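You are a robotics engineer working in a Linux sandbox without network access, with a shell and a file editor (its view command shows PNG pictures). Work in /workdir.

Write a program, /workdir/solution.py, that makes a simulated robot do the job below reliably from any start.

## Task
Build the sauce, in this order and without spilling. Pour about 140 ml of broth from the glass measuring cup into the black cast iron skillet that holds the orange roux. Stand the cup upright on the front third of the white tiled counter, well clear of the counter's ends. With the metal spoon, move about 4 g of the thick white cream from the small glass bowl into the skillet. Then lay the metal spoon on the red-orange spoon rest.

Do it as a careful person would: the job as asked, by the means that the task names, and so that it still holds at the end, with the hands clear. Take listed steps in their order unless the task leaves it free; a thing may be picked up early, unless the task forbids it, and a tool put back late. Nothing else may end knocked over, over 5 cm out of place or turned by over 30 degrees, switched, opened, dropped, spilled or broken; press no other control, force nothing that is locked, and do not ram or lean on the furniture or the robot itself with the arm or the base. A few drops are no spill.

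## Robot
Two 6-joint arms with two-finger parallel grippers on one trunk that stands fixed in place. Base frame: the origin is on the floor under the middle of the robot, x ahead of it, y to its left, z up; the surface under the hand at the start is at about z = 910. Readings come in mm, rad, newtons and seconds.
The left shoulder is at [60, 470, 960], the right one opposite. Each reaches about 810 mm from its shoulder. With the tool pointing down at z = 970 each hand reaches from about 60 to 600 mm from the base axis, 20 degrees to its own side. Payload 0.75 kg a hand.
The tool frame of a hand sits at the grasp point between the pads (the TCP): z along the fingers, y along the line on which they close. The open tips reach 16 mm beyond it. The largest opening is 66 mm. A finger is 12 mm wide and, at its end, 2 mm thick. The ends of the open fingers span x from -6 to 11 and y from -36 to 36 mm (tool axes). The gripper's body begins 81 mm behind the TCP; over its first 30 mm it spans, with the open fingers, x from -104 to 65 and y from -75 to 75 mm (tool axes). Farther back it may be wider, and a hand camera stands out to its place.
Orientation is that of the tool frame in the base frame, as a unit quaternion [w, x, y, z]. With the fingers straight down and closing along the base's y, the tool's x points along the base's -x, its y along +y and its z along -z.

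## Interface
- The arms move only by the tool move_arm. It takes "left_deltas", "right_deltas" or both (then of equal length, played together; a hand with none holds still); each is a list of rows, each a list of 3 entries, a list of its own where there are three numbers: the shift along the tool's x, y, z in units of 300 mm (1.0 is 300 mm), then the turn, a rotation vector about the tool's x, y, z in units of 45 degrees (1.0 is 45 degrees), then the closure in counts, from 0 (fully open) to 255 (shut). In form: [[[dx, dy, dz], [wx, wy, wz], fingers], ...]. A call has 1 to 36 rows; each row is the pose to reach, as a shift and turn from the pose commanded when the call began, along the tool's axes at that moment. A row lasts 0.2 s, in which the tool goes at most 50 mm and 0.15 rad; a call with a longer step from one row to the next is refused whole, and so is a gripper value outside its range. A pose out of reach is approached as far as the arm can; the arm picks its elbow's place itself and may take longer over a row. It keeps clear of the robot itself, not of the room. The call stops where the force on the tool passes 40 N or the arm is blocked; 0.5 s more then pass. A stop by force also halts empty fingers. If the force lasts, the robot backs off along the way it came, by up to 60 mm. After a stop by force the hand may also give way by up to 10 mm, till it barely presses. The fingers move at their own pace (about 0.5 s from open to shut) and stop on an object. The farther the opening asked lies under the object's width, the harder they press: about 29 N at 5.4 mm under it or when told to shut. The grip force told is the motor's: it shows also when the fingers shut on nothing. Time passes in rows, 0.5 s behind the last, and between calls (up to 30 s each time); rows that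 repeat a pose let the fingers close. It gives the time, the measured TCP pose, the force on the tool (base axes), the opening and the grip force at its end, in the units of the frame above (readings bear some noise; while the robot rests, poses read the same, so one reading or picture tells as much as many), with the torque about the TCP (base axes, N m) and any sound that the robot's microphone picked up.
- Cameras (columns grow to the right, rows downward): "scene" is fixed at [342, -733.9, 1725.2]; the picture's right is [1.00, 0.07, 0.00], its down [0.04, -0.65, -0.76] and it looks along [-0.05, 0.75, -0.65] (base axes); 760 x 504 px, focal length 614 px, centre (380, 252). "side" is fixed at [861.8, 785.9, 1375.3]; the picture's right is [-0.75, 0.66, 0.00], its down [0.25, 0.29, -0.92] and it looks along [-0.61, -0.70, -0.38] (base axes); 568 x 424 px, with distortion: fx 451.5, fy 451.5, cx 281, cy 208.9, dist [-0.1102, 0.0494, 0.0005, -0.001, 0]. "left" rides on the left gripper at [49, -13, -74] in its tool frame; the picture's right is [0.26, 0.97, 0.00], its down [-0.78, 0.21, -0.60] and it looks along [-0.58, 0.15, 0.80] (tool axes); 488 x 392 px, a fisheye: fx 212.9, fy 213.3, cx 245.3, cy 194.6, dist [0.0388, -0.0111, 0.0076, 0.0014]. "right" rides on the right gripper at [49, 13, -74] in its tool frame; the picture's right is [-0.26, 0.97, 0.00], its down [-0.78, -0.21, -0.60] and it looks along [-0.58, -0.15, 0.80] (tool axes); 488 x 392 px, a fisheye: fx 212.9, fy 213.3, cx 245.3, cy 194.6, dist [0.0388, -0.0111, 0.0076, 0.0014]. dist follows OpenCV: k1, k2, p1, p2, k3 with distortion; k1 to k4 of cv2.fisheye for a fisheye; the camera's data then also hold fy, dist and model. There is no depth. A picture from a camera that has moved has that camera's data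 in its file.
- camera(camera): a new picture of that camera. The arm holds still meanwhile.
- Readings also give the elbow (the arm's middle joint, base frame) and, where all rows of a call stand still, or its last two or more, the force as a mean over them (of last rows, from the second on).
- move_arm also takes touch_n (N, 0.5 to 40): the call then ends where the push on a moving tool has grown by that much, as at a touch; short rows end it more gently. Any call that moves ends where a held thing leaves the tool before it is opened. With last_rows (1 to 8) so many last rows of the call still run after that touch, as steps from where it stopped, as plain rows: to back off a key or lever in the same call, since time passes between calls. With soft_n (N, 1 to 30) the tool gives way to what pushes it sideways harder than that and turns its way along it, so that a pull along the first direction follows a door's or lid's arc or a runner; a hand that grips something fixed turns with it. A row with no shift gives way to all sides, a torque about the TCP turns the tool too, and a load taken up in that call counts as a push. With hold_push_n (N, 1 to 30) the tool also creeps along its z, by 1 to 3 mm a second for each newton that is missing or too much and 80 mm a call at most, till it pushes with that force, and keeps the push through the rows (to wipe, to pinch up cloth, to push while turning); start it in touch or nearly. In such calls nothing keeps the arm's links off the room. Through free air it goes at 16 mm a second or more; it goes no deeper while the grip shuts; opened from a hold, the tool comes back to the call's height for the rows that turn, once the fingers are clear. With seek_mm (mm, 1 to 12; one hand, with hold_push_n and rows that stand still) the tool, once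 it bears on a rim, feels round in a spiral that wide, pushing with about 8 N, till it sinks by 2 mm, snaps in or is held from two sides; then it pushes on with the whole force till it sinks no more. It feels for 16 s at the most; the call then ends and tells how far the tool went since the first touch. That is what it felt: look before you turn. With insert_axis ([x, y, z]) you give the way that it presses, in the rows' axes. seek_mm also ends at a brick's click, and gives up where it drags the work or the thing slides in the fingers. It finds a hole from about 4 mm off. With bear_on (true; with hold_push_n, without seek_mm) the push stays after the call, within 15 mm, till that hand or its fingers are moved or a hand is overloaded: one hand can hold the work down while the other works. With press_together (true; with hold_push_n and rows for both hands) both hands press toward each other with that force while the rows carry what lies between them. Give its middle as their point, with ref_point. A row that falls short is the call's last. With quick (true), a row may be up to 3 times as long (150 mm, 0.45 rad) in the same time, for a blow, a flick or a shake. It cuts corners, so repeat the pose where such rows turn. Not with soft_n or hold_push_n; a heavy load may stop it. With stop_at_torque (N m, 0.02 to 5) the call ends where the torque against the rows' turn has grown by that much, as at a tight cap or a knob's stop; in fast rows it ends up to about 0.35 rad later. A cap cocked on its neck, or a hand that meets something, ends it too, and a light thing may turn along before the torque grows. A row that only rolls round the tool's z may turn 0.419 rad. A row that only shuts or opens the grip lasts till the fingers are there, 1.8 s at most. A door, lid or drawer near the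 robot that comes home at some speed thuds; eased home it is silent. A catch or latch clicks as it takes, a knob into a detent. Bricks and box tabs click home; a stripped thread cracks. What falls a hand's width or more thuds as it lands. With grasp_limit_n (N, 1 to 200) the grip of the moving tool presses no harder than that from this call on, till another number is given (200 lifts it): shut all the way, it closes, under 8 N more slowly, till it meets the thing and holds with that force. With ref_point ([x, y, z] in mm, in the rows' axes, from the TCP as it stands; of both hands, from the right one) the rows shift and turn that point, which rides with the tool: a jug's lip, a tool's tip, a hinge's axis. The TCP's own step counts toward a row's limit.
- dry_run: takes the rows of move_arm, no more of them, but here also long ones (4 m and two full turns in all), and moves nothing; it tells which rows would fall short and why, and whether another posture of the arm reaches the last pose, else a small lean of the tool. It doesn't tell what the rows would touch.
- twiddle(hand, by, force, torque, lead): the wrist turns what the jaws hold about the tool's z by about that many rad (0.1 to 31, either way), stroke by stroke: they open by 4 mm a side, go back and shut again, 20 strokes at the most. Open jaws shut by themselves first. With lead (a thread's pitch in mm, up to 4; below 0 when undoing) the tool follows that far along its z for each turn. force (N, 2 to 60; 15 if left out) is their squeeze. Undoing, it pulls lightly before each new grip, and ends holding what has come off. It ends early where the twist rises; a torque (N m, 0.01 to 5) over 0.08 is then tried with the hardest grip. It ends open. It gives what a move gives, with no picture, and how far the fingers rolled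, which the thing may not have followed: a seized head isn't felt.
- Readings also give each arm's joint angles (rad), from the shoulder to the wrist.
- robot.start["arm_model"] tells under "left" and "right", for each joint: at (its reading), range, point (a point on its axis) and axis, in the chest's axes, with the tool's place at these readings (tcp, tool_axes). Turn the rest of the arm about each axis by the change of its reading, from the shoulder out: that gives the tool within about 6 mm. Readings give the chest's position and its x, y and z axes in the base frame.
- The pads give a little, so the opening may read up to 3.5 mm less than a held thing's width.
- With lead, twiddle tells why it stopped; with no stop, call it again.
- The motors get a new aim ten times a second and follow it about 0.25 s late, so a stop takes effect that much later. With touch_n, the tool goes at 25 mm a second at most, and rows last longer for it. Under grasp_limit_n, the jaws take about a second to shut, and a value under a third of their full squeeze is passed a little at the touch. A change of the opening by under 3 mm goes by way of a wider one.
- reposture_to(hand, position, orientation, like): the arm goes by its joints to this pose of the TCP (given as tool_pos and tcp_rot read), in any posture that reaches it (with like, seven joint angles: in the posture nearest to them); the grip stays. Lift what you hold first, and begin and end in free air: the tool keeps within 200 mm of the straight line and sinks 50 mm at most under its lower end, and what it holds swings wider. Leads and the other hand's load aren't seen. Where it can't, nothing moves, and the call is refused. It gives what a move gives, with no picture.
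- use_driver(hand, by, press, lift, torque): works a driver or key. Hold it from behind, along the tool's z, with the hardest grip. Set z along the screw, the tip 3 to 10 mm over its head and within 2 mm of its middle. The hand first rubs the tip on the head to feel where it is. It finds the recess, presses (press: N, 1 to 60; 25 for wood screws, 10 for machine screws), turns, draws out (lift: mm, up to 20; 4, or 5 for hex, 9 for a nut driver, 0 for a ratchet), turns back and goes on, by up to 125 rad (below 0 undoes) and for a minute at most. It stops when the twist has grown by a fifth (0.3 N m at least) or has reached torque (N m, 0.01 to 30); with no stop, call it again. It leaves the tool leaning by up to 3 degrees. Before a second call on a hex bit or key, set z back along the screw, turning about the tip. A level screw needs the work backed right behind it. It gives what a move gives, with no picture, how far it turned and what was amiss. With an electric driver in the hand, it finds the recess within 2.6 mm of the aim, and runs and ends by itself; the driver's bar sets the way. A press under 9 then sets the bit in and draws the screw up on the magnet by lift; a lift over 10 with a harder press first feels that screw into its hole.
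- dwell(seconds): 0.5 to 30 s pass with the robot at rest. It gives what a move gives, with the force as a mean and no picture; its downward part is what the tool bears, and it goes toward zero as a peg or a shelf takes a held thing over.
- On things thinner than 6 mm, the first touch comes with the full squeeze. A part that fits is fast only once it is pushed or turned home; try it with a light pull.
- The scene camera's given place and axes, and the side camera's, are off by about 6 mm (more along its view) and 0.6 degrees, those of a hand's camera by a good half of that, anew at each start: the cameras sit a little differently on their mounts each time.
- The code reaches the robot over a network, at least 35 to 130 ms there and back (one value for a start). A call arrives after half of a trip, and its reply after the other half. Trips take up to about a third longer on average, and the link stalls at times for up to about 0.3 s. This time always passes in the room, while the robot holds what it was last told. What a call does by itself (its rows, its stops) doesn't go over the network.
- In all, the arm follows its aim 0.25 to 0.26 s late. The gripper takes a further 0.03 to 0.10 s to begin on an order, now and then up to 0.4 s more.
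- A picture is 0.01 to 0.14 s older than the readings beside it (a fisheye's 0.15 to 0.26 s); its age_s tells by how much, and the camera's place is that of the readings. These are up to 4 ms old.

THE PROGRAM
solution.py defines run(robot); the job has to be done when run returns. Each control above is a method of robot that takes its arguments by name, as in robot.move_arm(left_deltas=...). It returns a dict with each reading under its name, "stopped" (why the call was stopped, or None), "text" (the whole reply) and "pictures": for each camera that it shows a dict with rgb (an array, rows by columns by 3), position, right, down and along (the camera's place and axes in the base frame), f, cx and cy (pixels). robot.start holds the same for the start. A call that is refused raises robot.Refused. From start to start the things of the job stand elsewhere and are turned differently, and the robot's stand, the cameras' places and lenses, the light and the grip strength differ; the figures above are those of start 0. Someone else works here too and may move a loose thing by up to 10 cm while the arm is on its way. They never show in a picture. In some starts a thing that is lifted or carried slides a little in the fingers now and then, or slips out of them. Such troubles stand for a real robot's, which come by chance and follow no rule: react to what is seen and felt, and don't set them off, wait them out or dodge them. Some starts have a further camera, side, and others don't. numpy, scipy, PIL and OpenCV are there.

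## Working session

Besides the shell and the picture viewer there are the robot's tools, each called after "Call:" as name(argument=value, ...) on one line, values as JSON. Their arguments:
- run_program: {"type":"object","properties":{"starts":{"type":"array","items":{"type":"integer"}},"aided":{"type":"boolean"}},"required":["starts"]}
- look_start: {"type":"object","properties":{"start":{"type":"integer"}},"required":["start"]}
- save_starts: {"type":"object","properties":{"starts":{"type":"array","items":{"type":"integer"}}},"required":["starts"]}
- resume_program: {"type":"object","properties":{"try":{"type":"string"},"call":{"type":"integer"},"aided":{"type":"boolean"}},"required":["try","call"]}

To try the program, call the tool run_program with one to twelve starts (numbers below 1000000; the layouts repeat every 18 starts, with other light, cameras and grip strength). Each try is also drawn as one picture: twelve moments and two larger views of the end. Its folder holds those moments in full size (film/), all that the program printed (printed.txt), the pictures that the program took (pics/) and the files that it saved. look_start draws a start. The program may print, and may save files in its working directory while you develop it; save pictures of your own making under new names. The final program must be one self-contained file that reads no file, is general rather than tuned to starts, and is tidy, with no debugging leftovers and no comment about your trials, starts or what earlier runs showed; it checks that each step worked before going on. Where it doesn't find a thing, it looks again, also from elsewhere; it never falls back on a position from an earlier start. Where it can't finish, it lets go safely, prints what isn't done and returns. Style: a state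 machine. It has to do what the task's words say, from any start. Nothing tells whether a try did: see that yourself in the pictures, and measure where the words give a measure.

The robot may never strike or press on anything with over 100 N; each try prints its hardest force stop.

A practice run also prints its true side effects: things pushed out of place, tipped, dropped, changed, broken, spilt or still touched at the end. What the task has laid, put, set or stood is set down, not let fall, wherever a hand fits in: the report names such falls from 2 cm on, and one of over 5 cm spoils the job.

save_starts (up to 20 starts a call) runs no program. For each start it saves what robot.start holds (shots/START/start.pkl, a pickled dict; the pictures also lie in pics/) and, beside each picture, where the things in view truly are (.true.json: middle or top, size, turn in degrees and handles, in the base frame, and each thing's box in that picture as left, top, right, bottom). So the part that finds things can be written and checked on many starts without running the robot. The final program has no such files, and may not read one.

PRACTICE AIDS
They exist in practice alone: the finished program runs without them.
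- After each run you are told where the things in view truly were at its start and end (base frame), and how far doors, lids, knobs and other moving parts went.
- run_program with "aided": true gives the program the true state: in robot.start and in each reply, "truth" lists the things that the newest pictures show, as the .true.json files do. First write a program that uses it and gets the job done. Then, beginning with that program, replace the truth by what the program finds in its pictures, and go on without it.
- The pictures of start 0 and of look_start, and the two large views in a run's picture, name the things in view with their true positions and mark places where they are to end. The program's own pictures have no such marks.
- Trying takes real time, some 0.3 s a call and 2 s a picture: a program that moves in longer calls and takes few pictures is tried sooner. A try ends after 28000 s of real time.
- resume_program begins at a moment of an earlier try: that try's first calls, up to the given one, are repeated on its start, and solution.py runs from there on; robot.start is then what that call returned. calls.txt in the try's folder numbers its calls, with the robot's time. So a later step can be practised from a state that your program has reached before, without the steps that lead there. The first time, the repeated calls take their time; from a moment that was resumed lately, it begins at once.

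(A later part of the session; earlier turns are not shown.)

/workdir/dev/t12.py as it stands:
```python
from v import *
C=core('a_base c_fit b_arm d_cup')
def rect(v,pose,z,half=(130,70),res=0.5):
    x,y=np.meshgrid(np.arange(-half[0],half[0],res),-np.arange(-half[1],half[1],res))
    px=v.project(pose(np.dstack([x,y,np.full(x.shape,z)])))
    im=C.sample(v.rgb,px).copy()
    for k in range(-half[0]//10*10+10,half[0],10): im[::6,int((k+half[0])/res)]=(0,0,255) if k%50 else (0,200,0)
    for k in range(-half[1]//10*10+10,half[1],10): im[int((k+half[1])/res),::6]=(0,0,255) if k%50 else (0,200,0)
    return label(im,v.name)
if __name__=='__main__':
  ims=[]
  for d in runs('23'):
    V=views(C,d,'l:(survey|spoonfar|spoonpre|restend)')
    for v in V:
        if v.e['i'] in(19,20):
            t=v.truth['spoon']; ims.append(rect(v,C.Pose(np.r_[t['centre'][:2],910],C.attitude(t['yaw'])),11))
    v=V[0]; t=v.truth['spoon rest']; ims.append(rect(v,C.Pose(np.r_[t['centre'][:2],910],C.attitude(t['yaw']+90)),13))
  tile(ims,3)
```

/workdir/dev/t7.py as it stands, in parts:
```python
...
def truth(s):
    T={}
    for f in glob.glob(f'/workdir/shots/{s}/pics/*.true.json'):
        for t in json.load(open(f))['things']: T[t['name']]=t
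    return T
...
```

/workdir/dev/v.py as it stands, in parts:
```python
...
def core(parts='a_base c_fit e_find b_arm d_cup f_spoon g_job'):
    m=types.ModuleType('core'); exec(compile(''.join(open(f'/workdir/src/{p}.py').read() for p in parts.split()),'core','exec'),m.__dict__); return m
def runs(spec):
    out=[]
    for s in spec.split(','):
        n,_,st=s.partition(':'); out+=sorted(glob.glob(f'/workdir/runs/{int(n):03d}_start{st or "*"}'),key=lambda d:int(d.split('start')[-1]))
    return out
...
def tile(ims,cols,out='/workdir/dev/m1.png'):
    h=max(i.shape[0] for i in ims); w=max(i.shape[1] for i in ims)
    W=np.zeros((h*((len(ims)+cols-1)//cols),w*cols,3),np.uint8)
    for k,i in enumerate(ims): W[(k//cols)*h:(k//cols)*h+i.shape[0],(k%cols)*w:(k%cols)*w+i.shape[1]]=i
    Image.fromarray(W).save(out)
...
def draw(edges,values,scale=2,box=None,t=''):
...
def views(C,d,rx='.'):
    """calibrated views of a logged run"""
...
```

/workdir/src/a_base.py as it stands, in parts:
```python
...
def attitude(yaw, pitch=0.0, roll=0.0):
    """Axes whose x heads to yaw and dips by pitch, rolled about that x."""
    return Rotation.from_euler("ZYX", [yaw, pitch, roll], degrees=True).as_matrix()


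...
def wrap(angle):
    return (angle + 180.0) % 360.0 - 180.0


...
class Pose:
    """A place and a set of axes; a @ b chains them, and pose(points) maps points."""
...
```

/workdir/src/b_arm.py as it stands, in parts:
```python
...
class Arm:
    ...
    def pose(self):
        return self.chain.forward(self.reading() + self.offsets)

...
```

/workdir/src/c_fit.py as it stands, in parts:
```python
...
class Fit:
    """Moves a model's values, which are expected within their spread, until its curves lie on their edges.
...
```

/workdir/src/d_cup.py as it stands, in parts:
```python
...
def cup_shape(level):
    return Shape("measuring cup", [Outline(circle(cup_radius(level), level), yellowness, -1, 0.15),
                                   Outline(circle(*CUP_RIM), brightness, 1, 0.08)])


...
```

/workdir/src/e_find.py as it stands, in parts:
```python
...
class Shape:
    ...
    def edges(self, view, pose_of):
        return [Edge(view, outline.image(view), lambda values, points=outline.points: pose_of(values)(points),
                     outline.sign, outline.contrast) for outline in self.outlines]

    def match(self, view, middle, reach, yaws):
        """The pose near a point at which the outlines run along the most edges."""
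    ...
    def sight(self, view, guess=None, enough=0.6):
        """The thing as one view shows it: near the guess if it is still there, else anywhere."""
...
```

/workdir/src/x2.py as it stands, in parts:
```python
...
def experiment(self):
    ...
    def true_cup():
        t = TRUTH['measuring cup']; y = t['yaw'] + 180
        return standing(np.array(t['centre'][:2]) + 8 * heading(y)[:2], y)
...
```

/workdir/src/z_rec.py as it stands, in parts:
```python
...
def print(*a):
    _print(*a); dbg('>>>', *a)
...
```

```bash
cd /workdir/dev; cat > t23.py <<'E'
from v import *
from t12 import rect
C=core()
ims=[]
for d in runs('24,25'):
    V=views(C,d,'r:(check_cup|experiment)$')
    if '025' in d: V=V[:1]
    for v in V[:3]:
        j=v.e['job']; t=v.truth['measuring cup']; y=t['yaw']+180
        g=C.cup_shape(j['level']).sight(v,C.Pose(*j['cup']))
        s=C.CUP_FROM_ABOVE; m=s.match(v,g.pose.pos,0,range(0,360,3))
        f=C.Fit(s.edges(v,lambda x:C.Pose(m.pos+x[:3],C.attitude(m.yaw+x[3]))),np.zeros(4),[2.5,2.5,2,1.5])
        print(v.name,round(g.sureness,2),round(C.wrap(m.yaw+f.values[3]-y),1),np.array(f.support))
        ims.append(draw(f.edges,f.values,2,(190,20,380,220),v.name))
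tile(ims,5)
E
sed -i "s/C=core('a_base c_fit b_arm d_cup')/C=core()/" t12.py; python t23.py
```

```text
1/6 check_cup 0.85 -133.2 [0.82 0.18 0.17]
1/13 check_cup 0.87 137.6 [0.82 0.19 0.03]
1/20 check_cup 0.84 110.6 [0.8  0.2  0.06]
4/6 check_cup 0.87 -1.0 [0.99 0.75 0.82]
5/6 check_cup 0.87 -0.6 [1.   0.75 0.75]
5/18 check_cup 0.89 -0.6 [1.   0.77 0.77]
5/30 check_cup 0.89 -0.2 [1.   0.73 0.75]
9/6 check_cup 0.88 -0.8 [0.99 0.8  0.91]
9/22 check_cup 0.9 -1.1 [0.98 0.69 0.84]
9/32 check_cup 0.86 -0.7 [0.98 0.72 0.9 ]
12/6 check_cup 0.82 -0.4 [0.96 0.79 0.94]
12/22 check_cup 0.78 -168.4 [0.75 0.34 0.16]
16/6 check_cup 0.9 -0.5 [1.   0.77 0.65]
1/6 experiment 0.83 138.1 [0.8  0.19 0.02]
4/6 experiment 0.86 -0.5 [0.99 0.77 0.85]
12/6 experiment 0.86 -0.4 [1.   0.76 0.89]
16/6 experiment 0.89 -0.4 [1.   0.79 0.73]
```

View /workdir/dev/m1.png

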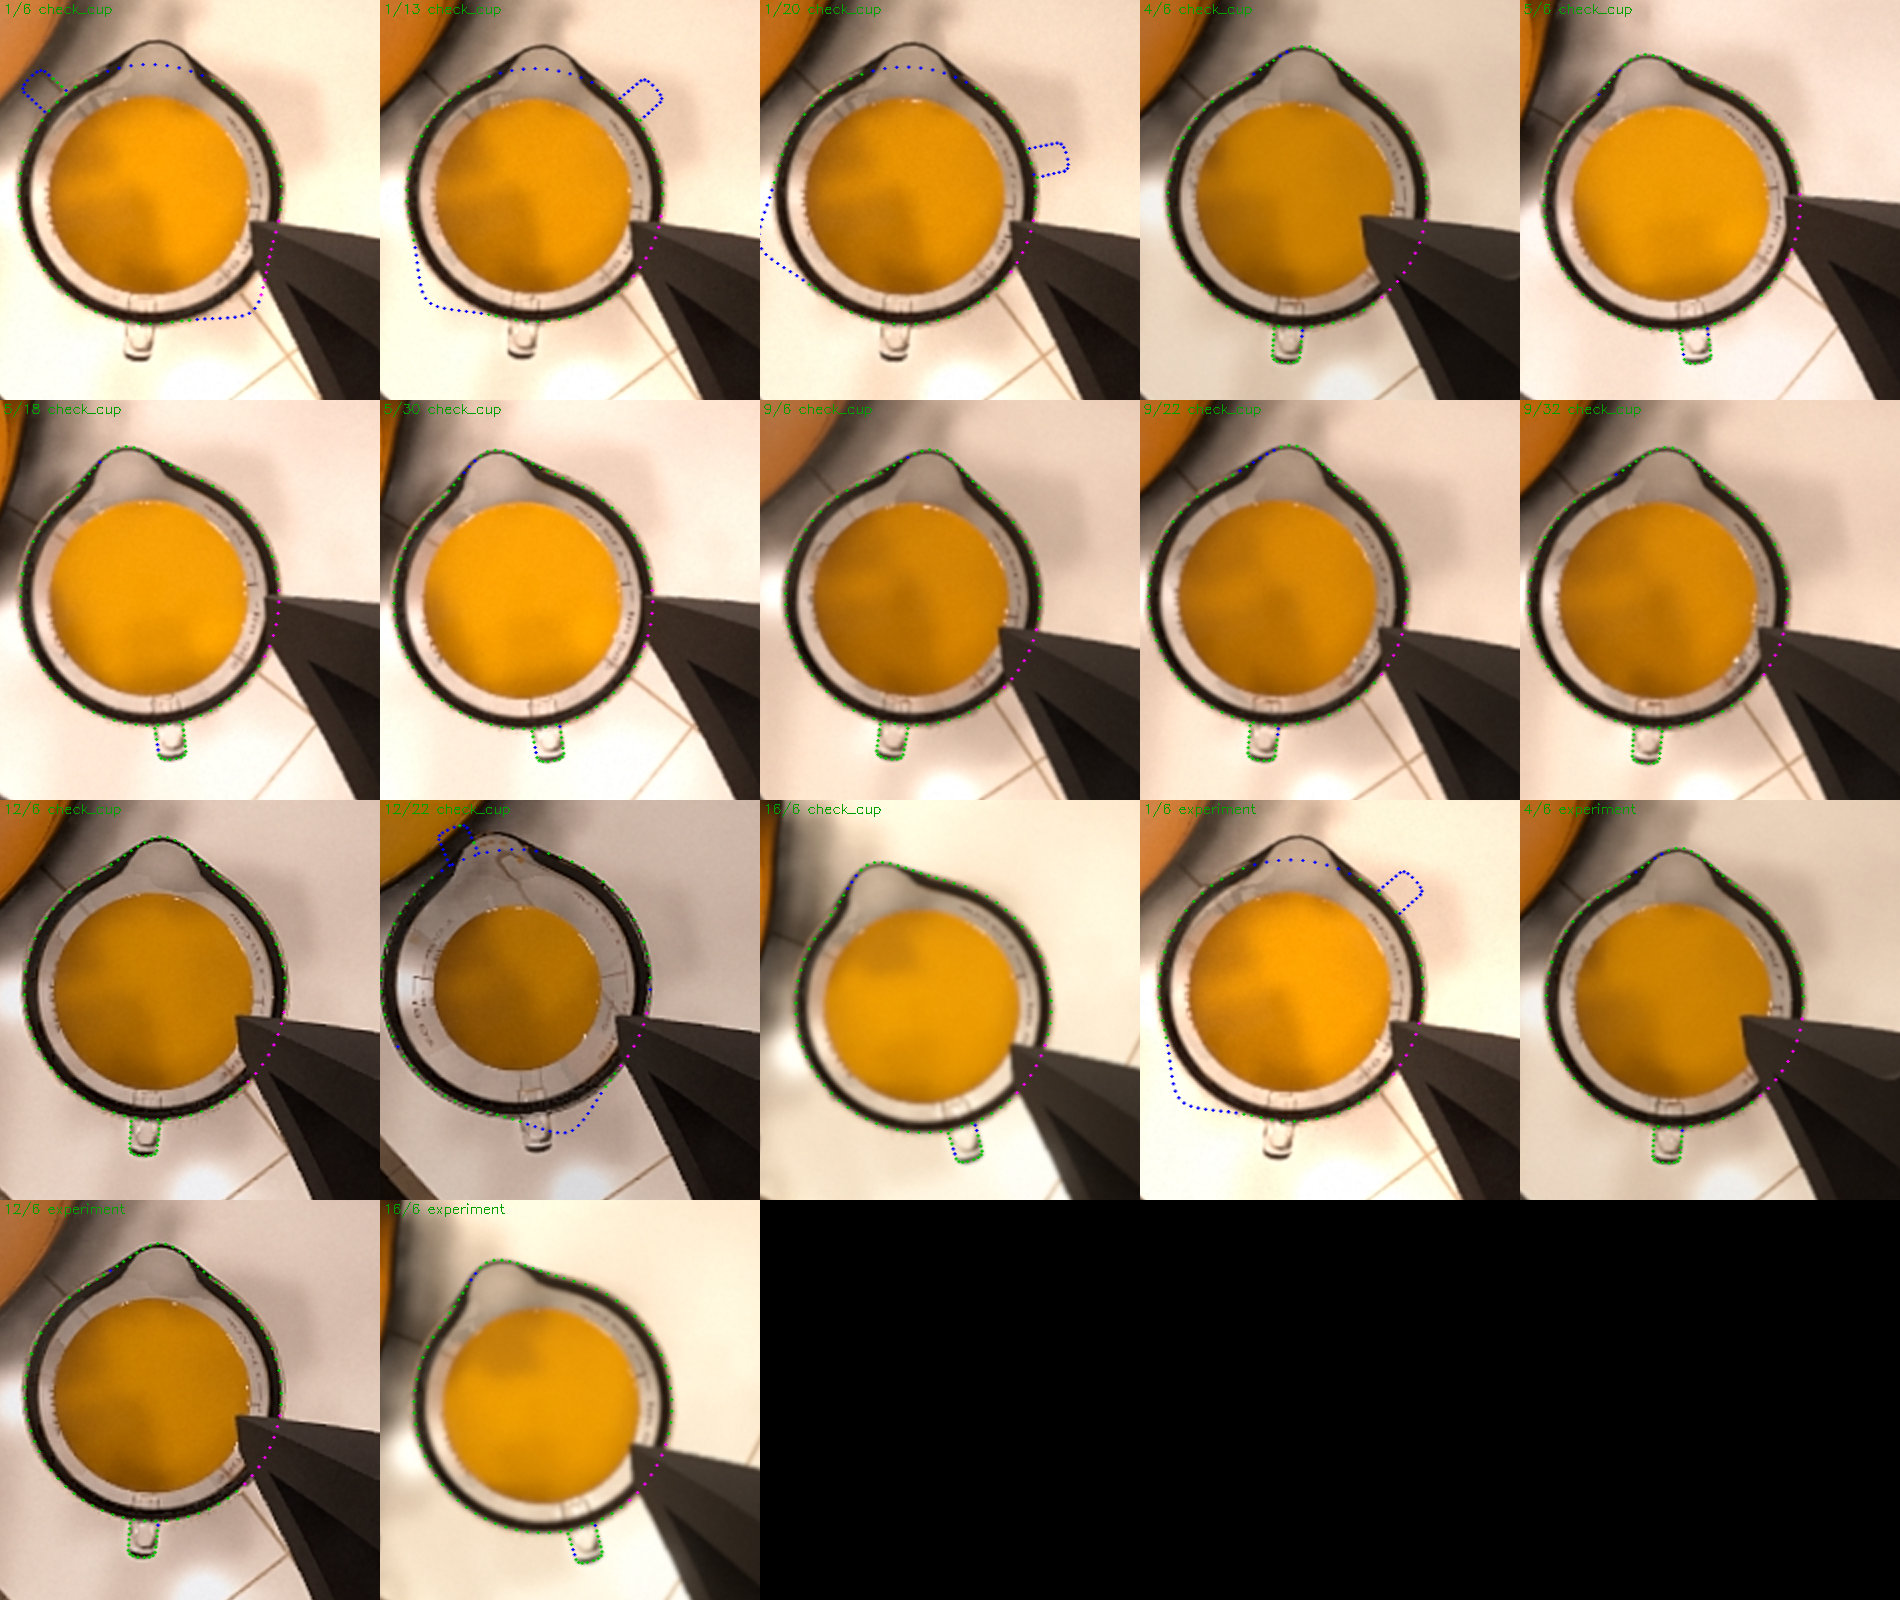

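```bash
cd /workdir; cat build.sh; wc -l src/*.py; cat src/a_base.py src/c_fit.py
```

```text
#!/bin/sh
cd /workdir/src; cat a_base.py c_fit.py e_find.py b_arm.py d_cup.py f_spoon.py g_job.py "$@" > ../solution.py
  177 src/a_base.py
  268 src/b_arm.py
  148 src/c_fit.py
  114 src/d_cup.py
  118 src/e_find.py
   52 src/f_spoon.py
  439 src/g_job.py
   69 src/x1.py
   40 src/x2.py
   80 src/z_rec.py
 1505 total
"""Builds the sauce: pours the broth, stands the cup, adds the cream, lays the spoon on its rest.

Lengths are in mm, volumes in ml, masses in g. Named angles (yaw, pitch, roll, tilt) are in
degrees; joint angles and rotation vectors are in radians.
"""
import copy
from collections import Counter
from contextlib import suppress
from typing import Callable, NamedTuple

import cv2
import numpy as np
from scipy.spatial.transform import Rotation

BROTH_ML = 140.0
CREAM_G = 4.0
COUNTER_Z = 910.0
UP = np.array([0.0, 0.0, 1.0])


class Trouble(Exception):
    """A step did not work."""


# ---------------------------------------------------------------- geometry

def turn(vector):
    return Rotation.from_rotvec(np.asarray(vector, float)).as_matrix()


def turn_vector(matrix):
    return Rotation.from_matrix(matrix).as_rotvec()


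def attitude(yaw, pitch=0.0, roll=0.0):
    """Axes whose x heads to yaw and dips by pitch, rolled about that x."""
    return Rotation.from_euler("ZYX", [yaw, pitch, roll], degrees=True).as_matrix()


def tool_axes(yaw, pitch, roll=0.0):
    """Fingers heading to yaw and dipping by pitch; with no roll the camera is underneath."""
    return attitude(yaw, pitch + 90) @ attitude(roll)


def heading(yaw):
    return attitude(yaw)[:, 0]


def bearing(vector):
    return float(np.degrees(np.arctan2(vector[1], vector[0])))


def wrap(angle):
    return (angle + 180.0) % 360.0 - 180.0


def unit(vectors):
    return vectors / (np.linalg.norm(vectors, axis=-1, keepdims=True) + 1e-12)


def apart(a, b):
    """The level distance between two points."""
    return float(np.hypot(a[0] - b[0], a[1] - b[1]))


def grid(*ranges):
    return np.stack(np.meshgrid(*ranges), -1).reshape(-1, len(ranges)).astype(float)


def ease(count):
    t = np.arange(1, count + 1) / count
    return t * t * (3 - 2 * t)


class Pose:
    """A place and a set of axes; a @ b chains them, and pose(points) maps points."""

    def __init__(self, pos, rot=None):
        self.pos = np.array(pos, float)
        self.rot = np.eye(3) if rot is None else rot

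    def __call__(self, points):
        return np.asarray(points, float) @ self.rot.T + self.pos

    def __matmul__(self, other):
        return Pose(self(other.pos), self.rot @ other.rot)

    @classmethod
    def placing(cls, point, place, rot):
        """The pose with these axes that has one of its own points at a given place."""
        return cls(np.asarray(place, float) - rot @ np.asarray(point, float), rot)

    @classmethod
    def about(cls, point, rot, shift=(0, 0, 0)):
        """A turn about a point, and then a shift."""
        return cls.placing(point, np.add(point, shift), rot)

    def inverse(self):
        return Pose(-self.rot.T @ self.pos, self.rot.T)

    def shifted(self, shift):
        return Pose(self.pos + shift, self.rot)

    def angle_to(self, other):
        return float(np.linalg.norm(turn_vector(self.rot.T @ other.rot)))

    @property
    def yaw(self):
        return bearing(self.rot[:, 0])

    @property
    def pitch(self):
        return float(np.degrees(np.arctan2(-self.rot[2, 0], self.rot[2, 2])))


# ---------------------------------------------------------------- pictures

class View:
    """A picture of a hand's fisheye camera, with the joint angles and poses it was taken at."""

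    def __init__(self, picture, angles):
        self.rgb = np.asarray(picture["rgb"], np.float32)
        self.angles, self.tool, self.pose = angles, None, None
        self.focal = np.array([picture["f"], picture.get("fy", picture["f"])])
        self.centre = np.array([picture["cx"], picture["cy"]])
        self.dist = np.r_[1.0, picture["dist"]][::-1]
        lit = (cv2.blur(self.rgb.max(-1), (3, 3)) > 10).astype(np.uint8)
        self.clear = self.lit = cv2.erode(lit, np.ones((7, 7), np.uint8), borderValue=0) > 0

    def pixels_of(self, rays):
        across = np.hypot(rays[..., 0], rays[..., 1]) + 1e-9
        angle = np.arctan2(across, rays[..., 2])
        bent = angle * np.polyval(self.dist, angle ** 2)
        return rays[..., :2] * (bent / across)[..., None] * self.focal + self.centre

    def project(self, points):
        return self.pixels_of(self.pose.inverse()(points))

    def without(self, *bodies):
        """This view with what lies behind some bodies left out; each is the hull of its points."""
        mask = np.zeros(self.lit.shape, np.uint8)
        for points in bodies:
            cv2.fillConvexPoly(mask, cv2.convexHull(np.round(self.project(points)).astype(np.int32)), 1)
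        view = copy.copy(self)
        view.clear = self.clear & (cv2.dilate(mask, np.ones((9, 9), np.uint8)) == 0)
        return view


def sample(image, pixels):
    """The image's values at an array (rows, columns, 2) of pixels; zero outside it."""
    pixels = pixels.astype(np.float32)
    return cv2.remap(np.asarray(image, np.float32), pixels[..., 0], pixels[..., 1], cv2.INTER_LINEAR)


def straight_edges(view):
    """The planes through the camera and each straight edge: normals, lengths, middle rays."""
    grey = np.sqrt(view.rgb[..., 1:].mean(-1) * 255)
    detector = cv2.createLineSegmentDetector(cv2.LSD_REFINE_STD, 0.8, 0.6, 1.2)
    focal, half = 260.0, 300
    u, v = np.meshgrid(np.arange(-half, half + 1.0), np.arange(-half, half + 1.0))
    rays = np.dstack([u, v, np.full(u.shape, focal)])
    found = [np.zeros((0, 2, 3))]
    for aside in ([-0.45, -0.6, 0], [-0.45, 0.6, 0], [0.45, -0.6, 0], [0.45, 0.6, 0]):
        flat = sample(grey, view.pixels_of(rays @ turn(aside).T)).astype(np.uint8)
        lines = detector.detect(flat)[0]
        if lines is not None:
            ends = np.dstack([lines.reshape(-1, 2, 2) - half, np.full((len(lines), 2), focal)])
            found.append(unit(ends @ turn(aside).T))
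    ends = np.concatenate(found)
    normals = np.cross(ends[:, 0], ends[:, 1])
    lengths = np.linalg.norm(normals, axis=1)
    if not len(ends):
        return normals, lengths, normals
    keep = (lengths > 0.18) & (sample(view.clear, view.pixels_of(ends)) > 0.5).all(1)
    return unit(normals[keep]), lengths[keep], unit(ends[keep].mean(1))


# ---------------------------------------------------------------- fitting outlines

def brightness(view):
    return view.rgb.max(-1) / 255


def warmth(view):
    """Near 1 for broth, roux and the spoon rest; near 0 for white, grey and black."""
    red, blue = view.rgb[..., 0], view.rgb[..., 2]
    return (red - blue) / (red + 40)


def glow(view):
    """High for what is both bright and orange."""
    return (view.rgb[..., 0] - view.rgb[..., 2]) / 255


def yellowness(view):
    """Near 1 for broth and roux, near 0 for the spoon rest and for white."""
    green, blue = view.rgb[..., 1], view.rgb[..., 2]
    return np.clip((green - blue) / (green + 40) - 0.2, 0, 1) * 1.6


def redness(view):
    """Near 1 for the spoon rest, near 0 for broth and for white."""
    red, green = view.rgb[..., 0], view.rgb[..., 1]
    return np.clip((red - green) / (red + 40) - 0.15, 0, 1) * 2


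def circle(radius, z, count=72, span=(0, 360)):
    """Points of a level circle, anticlockwise from above."""
    angles = np.radians(np.linspace(*span, count))
    return np.column_stack([radius * np.cos(angles), radius * np.sin(angles), np.full(count, float(z))])


def polyline(corners, spacing):
    corners = np.asarray(corners, float)
    way = np.r_[0, np.cumsum(np.linalg.norm(np.diff(corners, axis=0), axis=1))]
    at = np.linspace(0, way[-1], int(way[-1] / spacing) + 2)
    return np.column_stack([np.interp(at, way, corners[:, k]) for k in range(3)])


def mirrored(profile, spacing):
    """The outline, anticlockwise from above, given by rows of x, half width and height."""
    half = np.array(profile, float)
    return polyline(np.vstack([half * [1, -1, 1], half[::-1]]), spacing)


def edge_field(image, seen, sign, contrast):
    """The slope of an image as a complex number of size up to 1, with its angle doubled if it has no sign."""
    slope = (cv2.Sobel(image, -1, 1, 0) + 1j * cv2.Sobel(image, -1, 0, 1)) * seen / (4 * contrast)
    slope = slope / np.sqrt(np.abs(slope) ** 2 + 1)
    slope = slope * sign if sign else slope ** 2
    return [cv2.GaussianBlur(part, (0, 0), 0.7) for part in (slope.real, slope.imag)]


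class Edge:
    """A curve that should lie on an edge of an image.

    curve(values) gives its points, anticlockwise as the camera sees them. Outwards the image
    rises (sign 1), falls (-1) or does either (0). shown(values) tells which points nothing hides.
    """

    def __init__(self, view, image, curve, sign, contrast, shown=None):
        self.view, self.curve, self.sign, self.contrast, self.shown = view, curve, sign, contrast, shown
        self.image = cv2.GaussianBlur(np.asarray(image, np.float32), (0, 0), 0.7)
        self.clear = view.clear.astype(np.float32)

    def pixels(self, values):
        pixels = self.view.project(self.curve(values))
        return (pixels[1:] + pixels[:-1]) / 2

    def normals(self, values):
        return unit(np.diff(self.view.project(self.curve(values)), axis=0))[:, ::-1] * [-1, 1]

    def unhidden(self, values):
        shown = np.ones(len(self.curve(values)), bool) if self.shown is None else self.shown(values)
        return shown[1:] & shown[:-1]

    def agreement(self, values, changes):
        """How much edge runs along the curve, for each of many small changes of the values."""
        pixels, normals = self.pixels(values), self.normals(values) @ [1, 1j]
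        slope = np.array([self.pixels(values + step) - pixels for step in np.eye(len(values)) * 1e-3]) / 1e-3
        trials = pixels + np.tensordot(changes, slope, 1)
        normals = normals ** (1 if self.sign else 2) * self.unhidden(values)
        real, imaginary = edge_field(self.image, self.clear, self.sign, self.contrast)
        return sample(real, trials) @ normals.real + sample(imaginary, trials) @ normals.imag

    def search(self, values, reach):
        """For each point: its outward normal, the edge's pixel, whether it is in view, and its weight."""
        offsets = np.arange(-reach - 1.5, reach + 1.6, 0.5)
        middles, normals = self.pixels(values), self.normals(values)
        lines = middles[:, None] + normals[:, None] * offsets[:, None]
        clear, profile = sample(self.clear, lines) > 0.5, sample(self.image, lines)
        visible = clear[:, np.abs(offsets) <= 3].all(1) & self.unhidden(values)
        rise = (profile[:, 4:] - profile[:, :-4]) * clear[:, 2:-2]
        rise, offsets = np.abs(rise) if self.sign == 0 else self.sign * rise, offsets[2:-2]
        before, at, after = rise[:, :-2], rise[:, 1:-1], rise[:, 2:]
        merit = (at >= before) * (at > after) * np.sqrt(np.maximum(at, 0)) / (1 + (offsets[1:-1] / reach) ** 2)
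        pick = np.arange(len(merit)), merit.argmax(1)
        finer = (after - before)[pick] / (4 * np.maximum((2 * at - before - after)[pick], 1e-6))
        found = middles + normals * (offsets[1:-1][pick[1]] + np.clip(finer, -0.25, 0.25))[:, None]
        weight = np.clip(at[pick] / self.contrast - 0.5, 0, 1) * (merit[pick] > 0) * visible
        return normals, found, visible, weight


class Fit:
    """Moves a model's values, which are expected within their spread, until its curves lie on their edges.

    support tells for each edge what share of its points in view found it, and seen what share is in view.
    """

    def __init__(self, edges, expected, spread, tries=5, reaches=(4, 3, 2, 2)):
        self.edges, self.expected, self.spread = edges, np.array(expected, float), np.array(spread, float)
        draws = np.random.default_rng(0).normal(size=(6000, len(spread)))
        merits = sum(edge.agreement(self.expected, draws * self.spread) for edge in edges)
        starts = self.expected + self.spread * draws[np.argsort(-merits)[:tries]]
        self.values = max((self.descend(start, reaches) for start in [self.expected, *starts]), key=self.merit)
        tallies = [self.tally(edge, self.values) for edge in edges]
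        self.support = [float(hits.sum() / max(visible.sum(), 1)) for hits, visible in tallies]
        self.seen = [float(visible.mean()) for _, visible in tallies]

    @staticmethod
    def tally(edge, values):
        normals, found, visible, weight = edge.search(values, 2)
        return weight * np.exp(-((edge.pixels(values) - found) * normals).sum(1) ** 4 / 2), visible

    def merit(self, values):
        hits = sum(self.tally(edge, values)[0].sum() for edge in self.edges)
        return hits - 0.5 * (((values - self.expected) / self.spread) ** 2).sum()

    def descend(self, values, reaches):
        for reach in reaches:
            searches = [edge.search(values, reach) for edge in self.edges]
            normals, found, _, weights = (np.concatenate(part) for part in zip(*searches))

            def misses(at):
                return ((np.concatenate([edge.pixels(at) for edge in self.edges]) - found) * normals).sum(1)

            miss = misses(values)
            slope = np.column_stack([misses(values + 0.01 * step) - miss for step in np.diag(self.spread)]) / 0.01
            shift = np.zeros(len(values))
            for width in (1.0, 0.6, 0.4, 0.3):
                weight = weights / (1 + ((miss + slope @ shift) / (width * reach)) ** 2) ** 2 / (0.5 * reach) ** 2
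                shift = -np.linalg.solve((slope.T * weight) @ slope + np.eye(len(values)),
                                         slope.T @ (weight * miss) + (values - self.expected) / self.spread)
            values = values + shift * self.spread
        return values
```

```bash
cd /workdir; cat src/e_find.py src/b_arm.py
```

```text
# ---------------------------------------------------------------- finding things on the counter

SURE = 0.5
CUP_SETBACK = 132.0


class Outline(NamedTuple):
    """A closed curve of a thing, and how it shows: see Edge."""
    points: np.ndarray
    image: Callable
    sign: int
    contrast: float


class Sighting(NamedTuple):
    sureness: float
    pose: Pose


def standing(place, yaw=0.0):
    return Pose([place[0], place[1], COUNTER_Z], attitude(yaw))


def top_view(view, image, xs, ys, height):
    """An image as it lies on a level plane, with rows along y, and where the camera sees that plane well."""
    x, y = np.meshgrid(xs, ys)
    points = np.dstack([x, y, np.full(x.shape, COUNTER_Z + height)])
    pixels, rays = view.project(points), unit(view.pose.pos - points)
    return sample(image, pixels), (sample(view.clear, pixels) > 0.99) & (rays[..., 2] > 0.55)


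class Shape:
    """A thing that stands on the counter, known by its outlines."""

    CELL = 2.0

    def __init__(self, name, outlines, turns=False):
        self.name, self.outlines, self.turns = name, outlines, turns
        self.radius = max(np.linalg.norm(outline.points[:, :2], axis=1).max() for outline in outlines)

    def edges(self, view, pose_of):
        return [Edge(view, outline.image(view), lambda values, points=outline.points: pose_of(values)(points),
                     outline.sign, outline.contrast) for outline in self.outlines]

    def match(self, view, middle, reach, yaws):
        """The pose near a point at which the outlines run along the most edges."""
        rim = int(self.radius / self.CELL) + 2
        cells = np.arange(-int(reach / self.CELL) - rim, int(reach / self.CELL) + rim + 1) * self.CELL
        layers = []
        for outline in self.outlines:
            image = cv2.GaussianBlur(outline.image(view), (0, 0), 0.7)
            flat, seen = top_view(view, image, middle[0] + cells, middle[1] + cells, outline.points[:, 2].mean())
            seen = cv2.erode(seen.astype(np.float32), np.ones((3, 3)))
            layers.append(edge_field(flat, seen, outline.sign, outline.contrast) + [seen])
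        best = -1.0, None
        for yaw in yaws:
            along = shown = 0
            for outline, layer in zip(self.outlines, layers):
                points = outline.points[:, :2] @ [1, 1j] * np.exp(1j * np.radians(yaw)) / self.CELL
                normals = np.exp(1j * np.angle(-1j * np.diff(points)) * (1 if outline.sign else 2))
                spots = np.round((points[1:] + points[:-1]) / 2) + rim * (1 + 1j)
                kernels = np.zeros((2 * rim + 1, 2 * rim + 1, 3), np.float32)
                np.add.at(kernels, (spots.imag.astype(int), spots.real.astype(int)),
                          np.column_stack([normals.real, normals.imag, np.abs(normals)]) / len(spots))
                sums = [cv2.matchTemplate(layer[k], kernels[..., k], cv2.TM_CCORR) for k in range(3)]
                along, shown = along + sums[0] + sums[1], shown + sums[2]
            scores = along / (0.6 * shown + 0.4 * len(layers))
            row, column = np.unravel_index(scores.argmax(), scores.shape)
            if scores[row, column] > best[0]:
                best = scores[row, column], standing(middle[:2] + cells[[rim + column, rim + row]], yaw)
        return best[1]

    def fit(self, view, guess, enough=0.6):
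        """How sure it is that the thing stands near a guess, if that much of it is in view, and its pose."""
        def pose_of(values):
            return Pose(guess.pos + values[:3], attitude(guess.yaw + values[3]))

        fit = Fit(self.edges(view, pose_of), np.zeros(4), [2.5, 2.5, 2, 1.5 if self.turns else 0.01])
        sureness = np.prod(fit.support) ** (1 / len(fit.support)) * min(1, np.mean(fit.seen) / enough)
        return Sighting(float(sureness), pose_of(fit.values))

    def sight(self, view, guess=None, enough=0.6):
        """The thing as one view shows it: near the guess if it is still there, else anywhere."""
        near = Sighting(0.0, None) if guess is None else self.fit(view, guess, enough)
        if near.sureness > 0.7:
            return near
        found = self.fit(view, self.match(view, view.pose.pos, 260, range(0, 360, 4) if self.turns else [0]))
        return found if found.sureness >= 1.2 * near.sureness else near


def bare_counter(views, xs, ys):
    """Where any of the views shows plain white counter, with rows along y."""
    bare = np.zeros((len(ys), len(xs)), bool)
    for view in views:
        light, seen = top_view(view, cv2.medianBlur(brightness(view), 5), xs, ys, 0)
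        if seen.any():
            warm = top_view(view, cv2.medianBlur(warmth(view), 5), xs, ys, 0)[0]
            bare |= seen & (light > 0.6 * np.percentile(light[seen], 85)) & (warm < 0.3)
    return bare


def place_for_cup(views, cup, pan):
    """The free spot nearest to the cup that is in the counter's front third and far from its ends."""
    cell = 4.0
    xs, ys = np.arange(100, 600, cell), cup.pos[1] + np.arange(-400, 400, cell)
    x, y = np.meshgrid(xs, ys)
    bare = bare_counter(views, xs, ys) | (np.hypot(x - cup.pos[0], y - cup.pos[1]) < 85)
    share = bare.mean(0)
    edge = int(np.argmax(share[4:] - share[:-4])) + 2
    middle = min(edge + int(CUP_SETBACK / cell), len(xs) - 1)
    room = cv2.distanceTransform(bare.astype(np.uint8), cv2.DIST_L2, 5)[:, middle] * cell
    run = np.r_[ys[bare[:, edge + 5:middle].mean(1) > 0.7], pan.pos[1]]
    fits = (room > 70) & (ys > run.min() + 170) & (ys < run.max() - 170)
    if not fits.any():
        raise Trouble("no free spot is seen on the front of the counter")
    return np.array([xs[middle], min(ys[fits], key=lambda at: abs(at - cup.pos[1])), COUNTER_Z])
# ---------------------------------------------------------------- arms

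JOINTS = [0, 1, 3, 4, 5, 6]
OPEN, SHUT = 0, 255
FINGERTIP = np.array([5.3, 0.0, 16.0])
FINGER_END = np.array([[15.6, 44.2, -10], [10.4, 32.9, 16], [0.3, 32.8, 16], [-8.4, 35.0, -10]])
FINGER = np.vstack([[[-25, 95, -70], [10, 95, -55], [24, 72, -30], [25, 60, -22], [17.5, 48, -19]], FINGER_END,
                    [[-28, 39, -68], [-25, 95, -70]]])
BODY_ROW = 330


def fit_mount(views, mount):
    """The camera's pose on the hand, from the ends of the open fingers against the brightest background."""
    view = copy.copy(views[0])
    view.pose, view.clear = mount, view.lit
    image = np.max([brightness(each) for each in views], 0)

    def moved(values):
        return mount @ Pose(values[:3], turn(values[3:]))

    def finger(side):
        outline = polyline(FINGER_END * [1, side, 1], 2.5)[::side]
        return Edge(view, image, lambda values: (mount @ moved(values).inverse())(outline), 1, 0.1)

    fit = Fit([finger(1), finger(-1)], np.zeros(6), [3, 3, 6, 0.005, 0.005, 0.005])
    if min(fit.support) < 0.5:
        raise Trouble("the fingers do not show against the counter")
    return moved(fit.values)


def fit_offsets(chain, mount, views):
    """Six joint offsets and a turn of the camera that make the room's straight edges square."""
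    spread = np.radians([0.8, 0.4, 0.4, 3.0, 3.0, 3.0, 0.2, 0.2, 0.2])
    edges = [straight_edges(view) for view in views]
    lengths = np.concatenate([length for _, length, _ in edges])
    if len(lengths) < 30:
        raise Trouble("too few straight edges are in view")

    def state(offsets):
        parts = []
        for view, (normals, _, middles) in zip(views, edges):
            tool, slope = chain.motion(view.angles + offsets[:6])
            rot = tool.rot @ turn(offsets[6:]) @ mount.rot
            planes = normals @ rot.T
            parts.append((planes, np.cross(planes[:, None], np.eye(3)) @ np.hstack([slope[3:], tool.rot]),
                          middles @ rot.T))
        planes, slopes, middles = (np.concatenate(part) for part in zip(*parts))
        return planes, slopes, np.hypot(0.0012 / lengths[:, None] * np.sqrt(1 - middles ** 2), 0.002)

    offsets, rows = np.zeros(9), np.arange(len(lengths))
    planes, slopes, sigma = state(offsets)
    trials = np.radians(grid(*[np.arange(-10.5, 11, 1.5)] * 3))
    miss = (planes + np.einsum("nkj,tj->tnk", slopes[..., 3:6], trials)) / np.hypot(sigma, 0.016)
    offsets[3:6] = trials[(np.exp(-0.5 * miss ** 2).max(-1) @ lengths ** 1.5).argmax()]
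    for step in range(25):
        planes, slopes, sigma = state(offsets)
        width = np.hypot(sigma, 0.016 * 0.8 ** step)
        axis = np.abs(planes / width).argmin(1)
        miss, width, slope = planes[rows, axis], width[rows, axis], slopes[rows, axis]
        weight = np.exp(-0.125 * (miss / width) ** 2) / width ** 2
        offsets -= np.linalg.solve((slope.T * weight) @ slope + np.diag(spread ** -2),
                                   slope.T @ (weight * miss) + offsets / spread ** 2)
    return offsets


class Chain:
    """The kinematics of one arm."""

    def __init__(self, start, side):
        model = start["arm_model"][side]
        chest = Pose(start["chest position"], np.array(start["chest axes"]).T)
        self.zero = np.array(model["at"])[JOINTS]
        self.low, self.high = np.array(model["range"])[JOINTS].T
        self.points = chest(np.array(model["point"])[JOINTS])
        self.axes = unit(np.array(model["axis"])[JOINTS] @ chest.rot.T)
        self.tool = chest @ Pose(model["tcp"], turn(turn_vector(np.array(model["tool_axes"]).T)))
        self.shoulder = self.points[0]

    def motion(self, angles):
        """The tool's pose and its Jacobian."""
        link, axes, points = Pose([0, 0, 0]), [], []
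        turns = turn(self.axes * (angles - self.zero)[:, None])
        for axis, point, rot in zip(self.axes, self.points, turns):
            axes.append(link.rot @ axis)
            points.append(link(point))
            link = link @ Pose.about(point, rot)
        tool = link @ self.tool
        return tool, np.hstack([np.cross(axes, tool.pos - points), axes]).T

    def forward(self, angles):
        return self.motion(angles)[0]

    def inverse(self, goal, seed, margin=0.0):
        """The joint angles nearest to the goal, and whether they reach it."""
        angles, scale = np.array(seed, float), np.array([300, 300, 300, 1, 1, 1.0])
        for _ in range(40):
            tool, slope = self.motion(angles)
            miss = np.r_[goal.pos - tool.pos, turn_vector(goal.rot @ tool.rot.T)] / scale
            if np.abs(miss).max() < 2e-4:
                break
            slope = slope / scale[:, None]
            step = slope.T @ np.linalg.solve(slope @ slope.T + 1e-4 * np.eye(6), miss)
            step *= min(1, 0.4 / (np.abs(step).max() + 1e-12))
            angles = np.clip(angles + step, self.low + margin, self.high - margin)
        return angles, np.abs(miss).max() < 1e-3


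class Arm:
    """Moves one hand in true coordinates, making up for joint offsets, sag and friction."""

    FRICTION_BAND = np.array([0.005, 0.011, 0.008, 0.005, 0.005, 0.006])

    def __init__(self, robot, side):
        self.robot, self.side = robot, side
        self.chain = Chain(robot.start, side)
        self.reply, self.grip = robot.start, OPEN
        self.offsets, self.calibrated = np.zeros(6), False
        self.lag = np.column_stack([np.zeros(6), self.FRICTION_BAND])
        self.lag_cov = np.array([np.diag([0.006 ** 2, 0.002 ** 2])] * 6)
        self.sense = np.zeros(6)
        self.commanded, self.aim = self.reading(), self.reading()
        picture = robot.start["pictures"][side]
        axes = turn(turn_vector(np.column_stack([picture["right"], picture["down"], picture["along"]])))
        self.mount = Pose([48.7, 13.0 if side == "right" else -13.0, -74.0], self.pose().rot.T @ axes)

    def reading(self):
        w, x, y, z = self.reply[f"{self.side}_tcp_rot"]
        told = Pose(self.reply[f"{self.side}_tool_pos"], Rotation.from_quat([x, y, z, w]).as_matrix())
        return self.chain.inverse(told, np.array(self.reply[f"{self.side}_joint angles"])[JOINTS], -0.3)[0]

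    def pose(self):
        return self.chain.forward(self.reading() + self.offsets)

    def goal(self):
        return self.chain.forward(self.aim)

    def width(self):
        return self.reply[f"{self.side}_width"]

    def look(self):
        picture = self.robot.camera(camera=self.side)["pictures"][self.side]
        view = View(picture, self.reading())
        self.place(view)
        return view

    def place(self, view):
        """Gives a view its pose, and hides the fingers in it."""
        view.tool = self.chain.forward(view.angles + self.offsets)
        view.pose = view.tool @ self.mount
        view.clear = view.lit & ~self.finger_mask(view)

    def finger_mask(self, view):
        mask = np.zeros(view.lit.shape, np.uint8)
        for side in (1, -1):
            outline = (FINGER - [0, (66 - self.width()) / 2, 0]) * [1, side, 1]
            pixels = view.project(view.tool(polyline(outline, 4)))
            cv2.fillPoly(mask, [np.round(pixels).astype(np.int32)], 1)
        mask[BODY_ROW:] = 1
        return cv2.dilate(mask, np.ones((7, 7), np.uint8)) > 0

    def calibrate(self, views):
        """Finds the camera's place from the open fingers, and the joint offsets from the room's edges."""
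        self.mount = fit_mount(views, self.mount)
        for view in views:
            self.place(view)
        found = fit_offsets(self.chain, self.mount, views)
        self.aim = self.aim + found[:6]
        self.chain.low, self.chain.high = self.chain.low + found[:6], self.chain.high + found[:6]
        self.offsets, self.calibrated = found[:6], True
        self.mount = Pose.placing(self.mount.inverse()(FINGERTIP), FINGERTIP, turn(found[6:]) @ self.mount.rot)
        for view in views:
            self.place(view)

    def solve(self, goal, margin=0.03):
        """Joint angles for a pose, elbow up; None where there are none."""
        swing = np.sign(self.chain.axes[0, 2]) * np.radians(bearing(goal.pos - self.chain.shoulder))
        for roll in (self.aim[5], -2, 0, 2):
            angles, reached = self.chain.inverse(goal, [swing, 0, 1.5, 0, 1.3, roll], margin)
            if reached and abs(angles[3]) < 2.2:
                return angles
        return None

    def send(self, commands, **options):
        """Plays joint commands as rows; tells whether all of them ran."""
        limit = np.array([47, 0.14]) * (3 if options.get("quick") else 1)
        rows, last = [], self.commanded
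        for angles in commands:
            a, b = self.chain.forward(last), self.chain.forward(angles)
            excess = (np.array([np.linalg.norm(b.pos - a.pos), a.angle_to(b)]) / limit).max()
            parts = 1 if excess < 1 else int(np.ceil(1.3 * excess))
            rows += [last + (angles - last) * (k + 1) / parts for k in range(parts)]
            last = angles
        for first in range(0, len(rows), 36):
            back = self.chain.forward(self.commanded).inverse()
            steps = [back @ self.chain.forward(angles) for angles in rows[first:first + 36]]
            deltas = [[(step.pos / 300).tolist(), (turn_vector(step.rot) * 4 / np.pi).tolist(), self.grip]
                      for step in steps]
            self.reply = self.robot.move_arm(**{f"{self.side}_deltas": deltas}, **options)
            self.commanded = rows[first:first + 36][-1]
            if self.reply["stopped"] or "out of reach" in self.reply["text"]:
                self.commanded = self.reading()
                self.aim = self.commanded + self.offsets
                self.lag_cov[:, 0, 0] += 0.01 ** 2
                return False
        return True

    def follow(self, aims, hold=1, learn=True, **options):
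        """Follows true joint angles, and learns from the lag that is left at the end."""
        before = last = self.reading() + self.offsets
        commands = []
        for aim in aims:
            moved = np.abs(aim - last) > 0.0015
            self.sense = np.where(moved, np.sign(aim - last), self.sense)
            last = np.where(moved, aim, last)
            commands.append(aim - self.offsets - self.lag[:, 0] + 0.85 * self.sense * self.lag[:, 1])
        self.aim = aims[-1]
        if not self.send(commands + commands[-1:] * hold, **options):
            raise Trouble(f"the {self.side} arm was stopped ({self.reply['stopped'] or 'out of reach'})")
        if learn:
            lag = self.reading() - self.commanded
            self.lag_cov[:, 0, 0] += (0.002 + 0.01 * min(0.5, np.abs(self.aim - before)[1:].max())) ** 2
            for joint, cov in enumerate(self.lag_cov):
                row = np.array([1, -self.sense[joint]])
                gain = cov @ row / (row @ cov @ row + 0.002 ** 2)
                self.lag[joint] += gain * (lag[joint] - row @ self.lag[joint])
                cov -= np.outer(gain, row @ cov)

    def trace(self, poses, **options):
        """Goes through tool poses, one to a row."""
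        aims = [self.aim]
        for pose in poses:
            angles, reached = self.chain.inverse(pose, aims[-1])
            if not reached:
                raise Trouble(f"the {self.side} arm cannot reach {np.round(pose.pos)}")
            aims.append(angles)
        self.follow(aims[1:], **options)

    def go(self, goal, about=(0, 0, 0), step=35.0, swivel=0.11, **options):
        """Moves so that one point of the tool's frame runs along a straight line."""
        start = self.goal()
        a, b, twist = start(about), goal(about), turn_vector(start.rot.T @ goal.rot)
        way = np.linalg.norm(b - a) + np.linalg.norm(about) * np.linalg.norm(twist)
        count = int(np.ceil(1.5 * max(1, way / step, np.linalg.norm(twist) / swivel)))
        self.trace([Pose.placing(about, a + (b - a) * t, start.rot @ turn(twist * t)) for t in ease(count)],
                   **options)

    def swing(self, goal, pace=1.0):
        """Moves through free air by the joints."""
        end = self.solve(goal)
        if end is None:
            raise Trouble(f"the {self.side} arm cannot reach {np.round(goal.pos)}")
        poses = [self.chain.forward(self.aim + (end - self.aim) * t) for t in np.linspace(0, 1, 21)]
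        rows = 20 * max(max(np.linalg.norm(a.pos - b.pos) / 100, a.angle_to(b) / 0.35)
                        for a, b in zip(poses, poses[1:]))
        self.follow([self.aim + (end - self.aim) * t for t in ease(int(1.5 * rows / pace) + 2)], quick=True)

    def settle(self, within=1.5):
        for _ in range(3):
            now, goal = self.pose(), self.goal()
            if np.linalg.norm(now.pos - goal.pos) < within and now.angle_to(goal) < 0.012:
                break
            self.follow([self.aim])

    def set_grip(self, grip, rows=3):
        self.grip = grip
        self.send([self.commanded] * rows)
```

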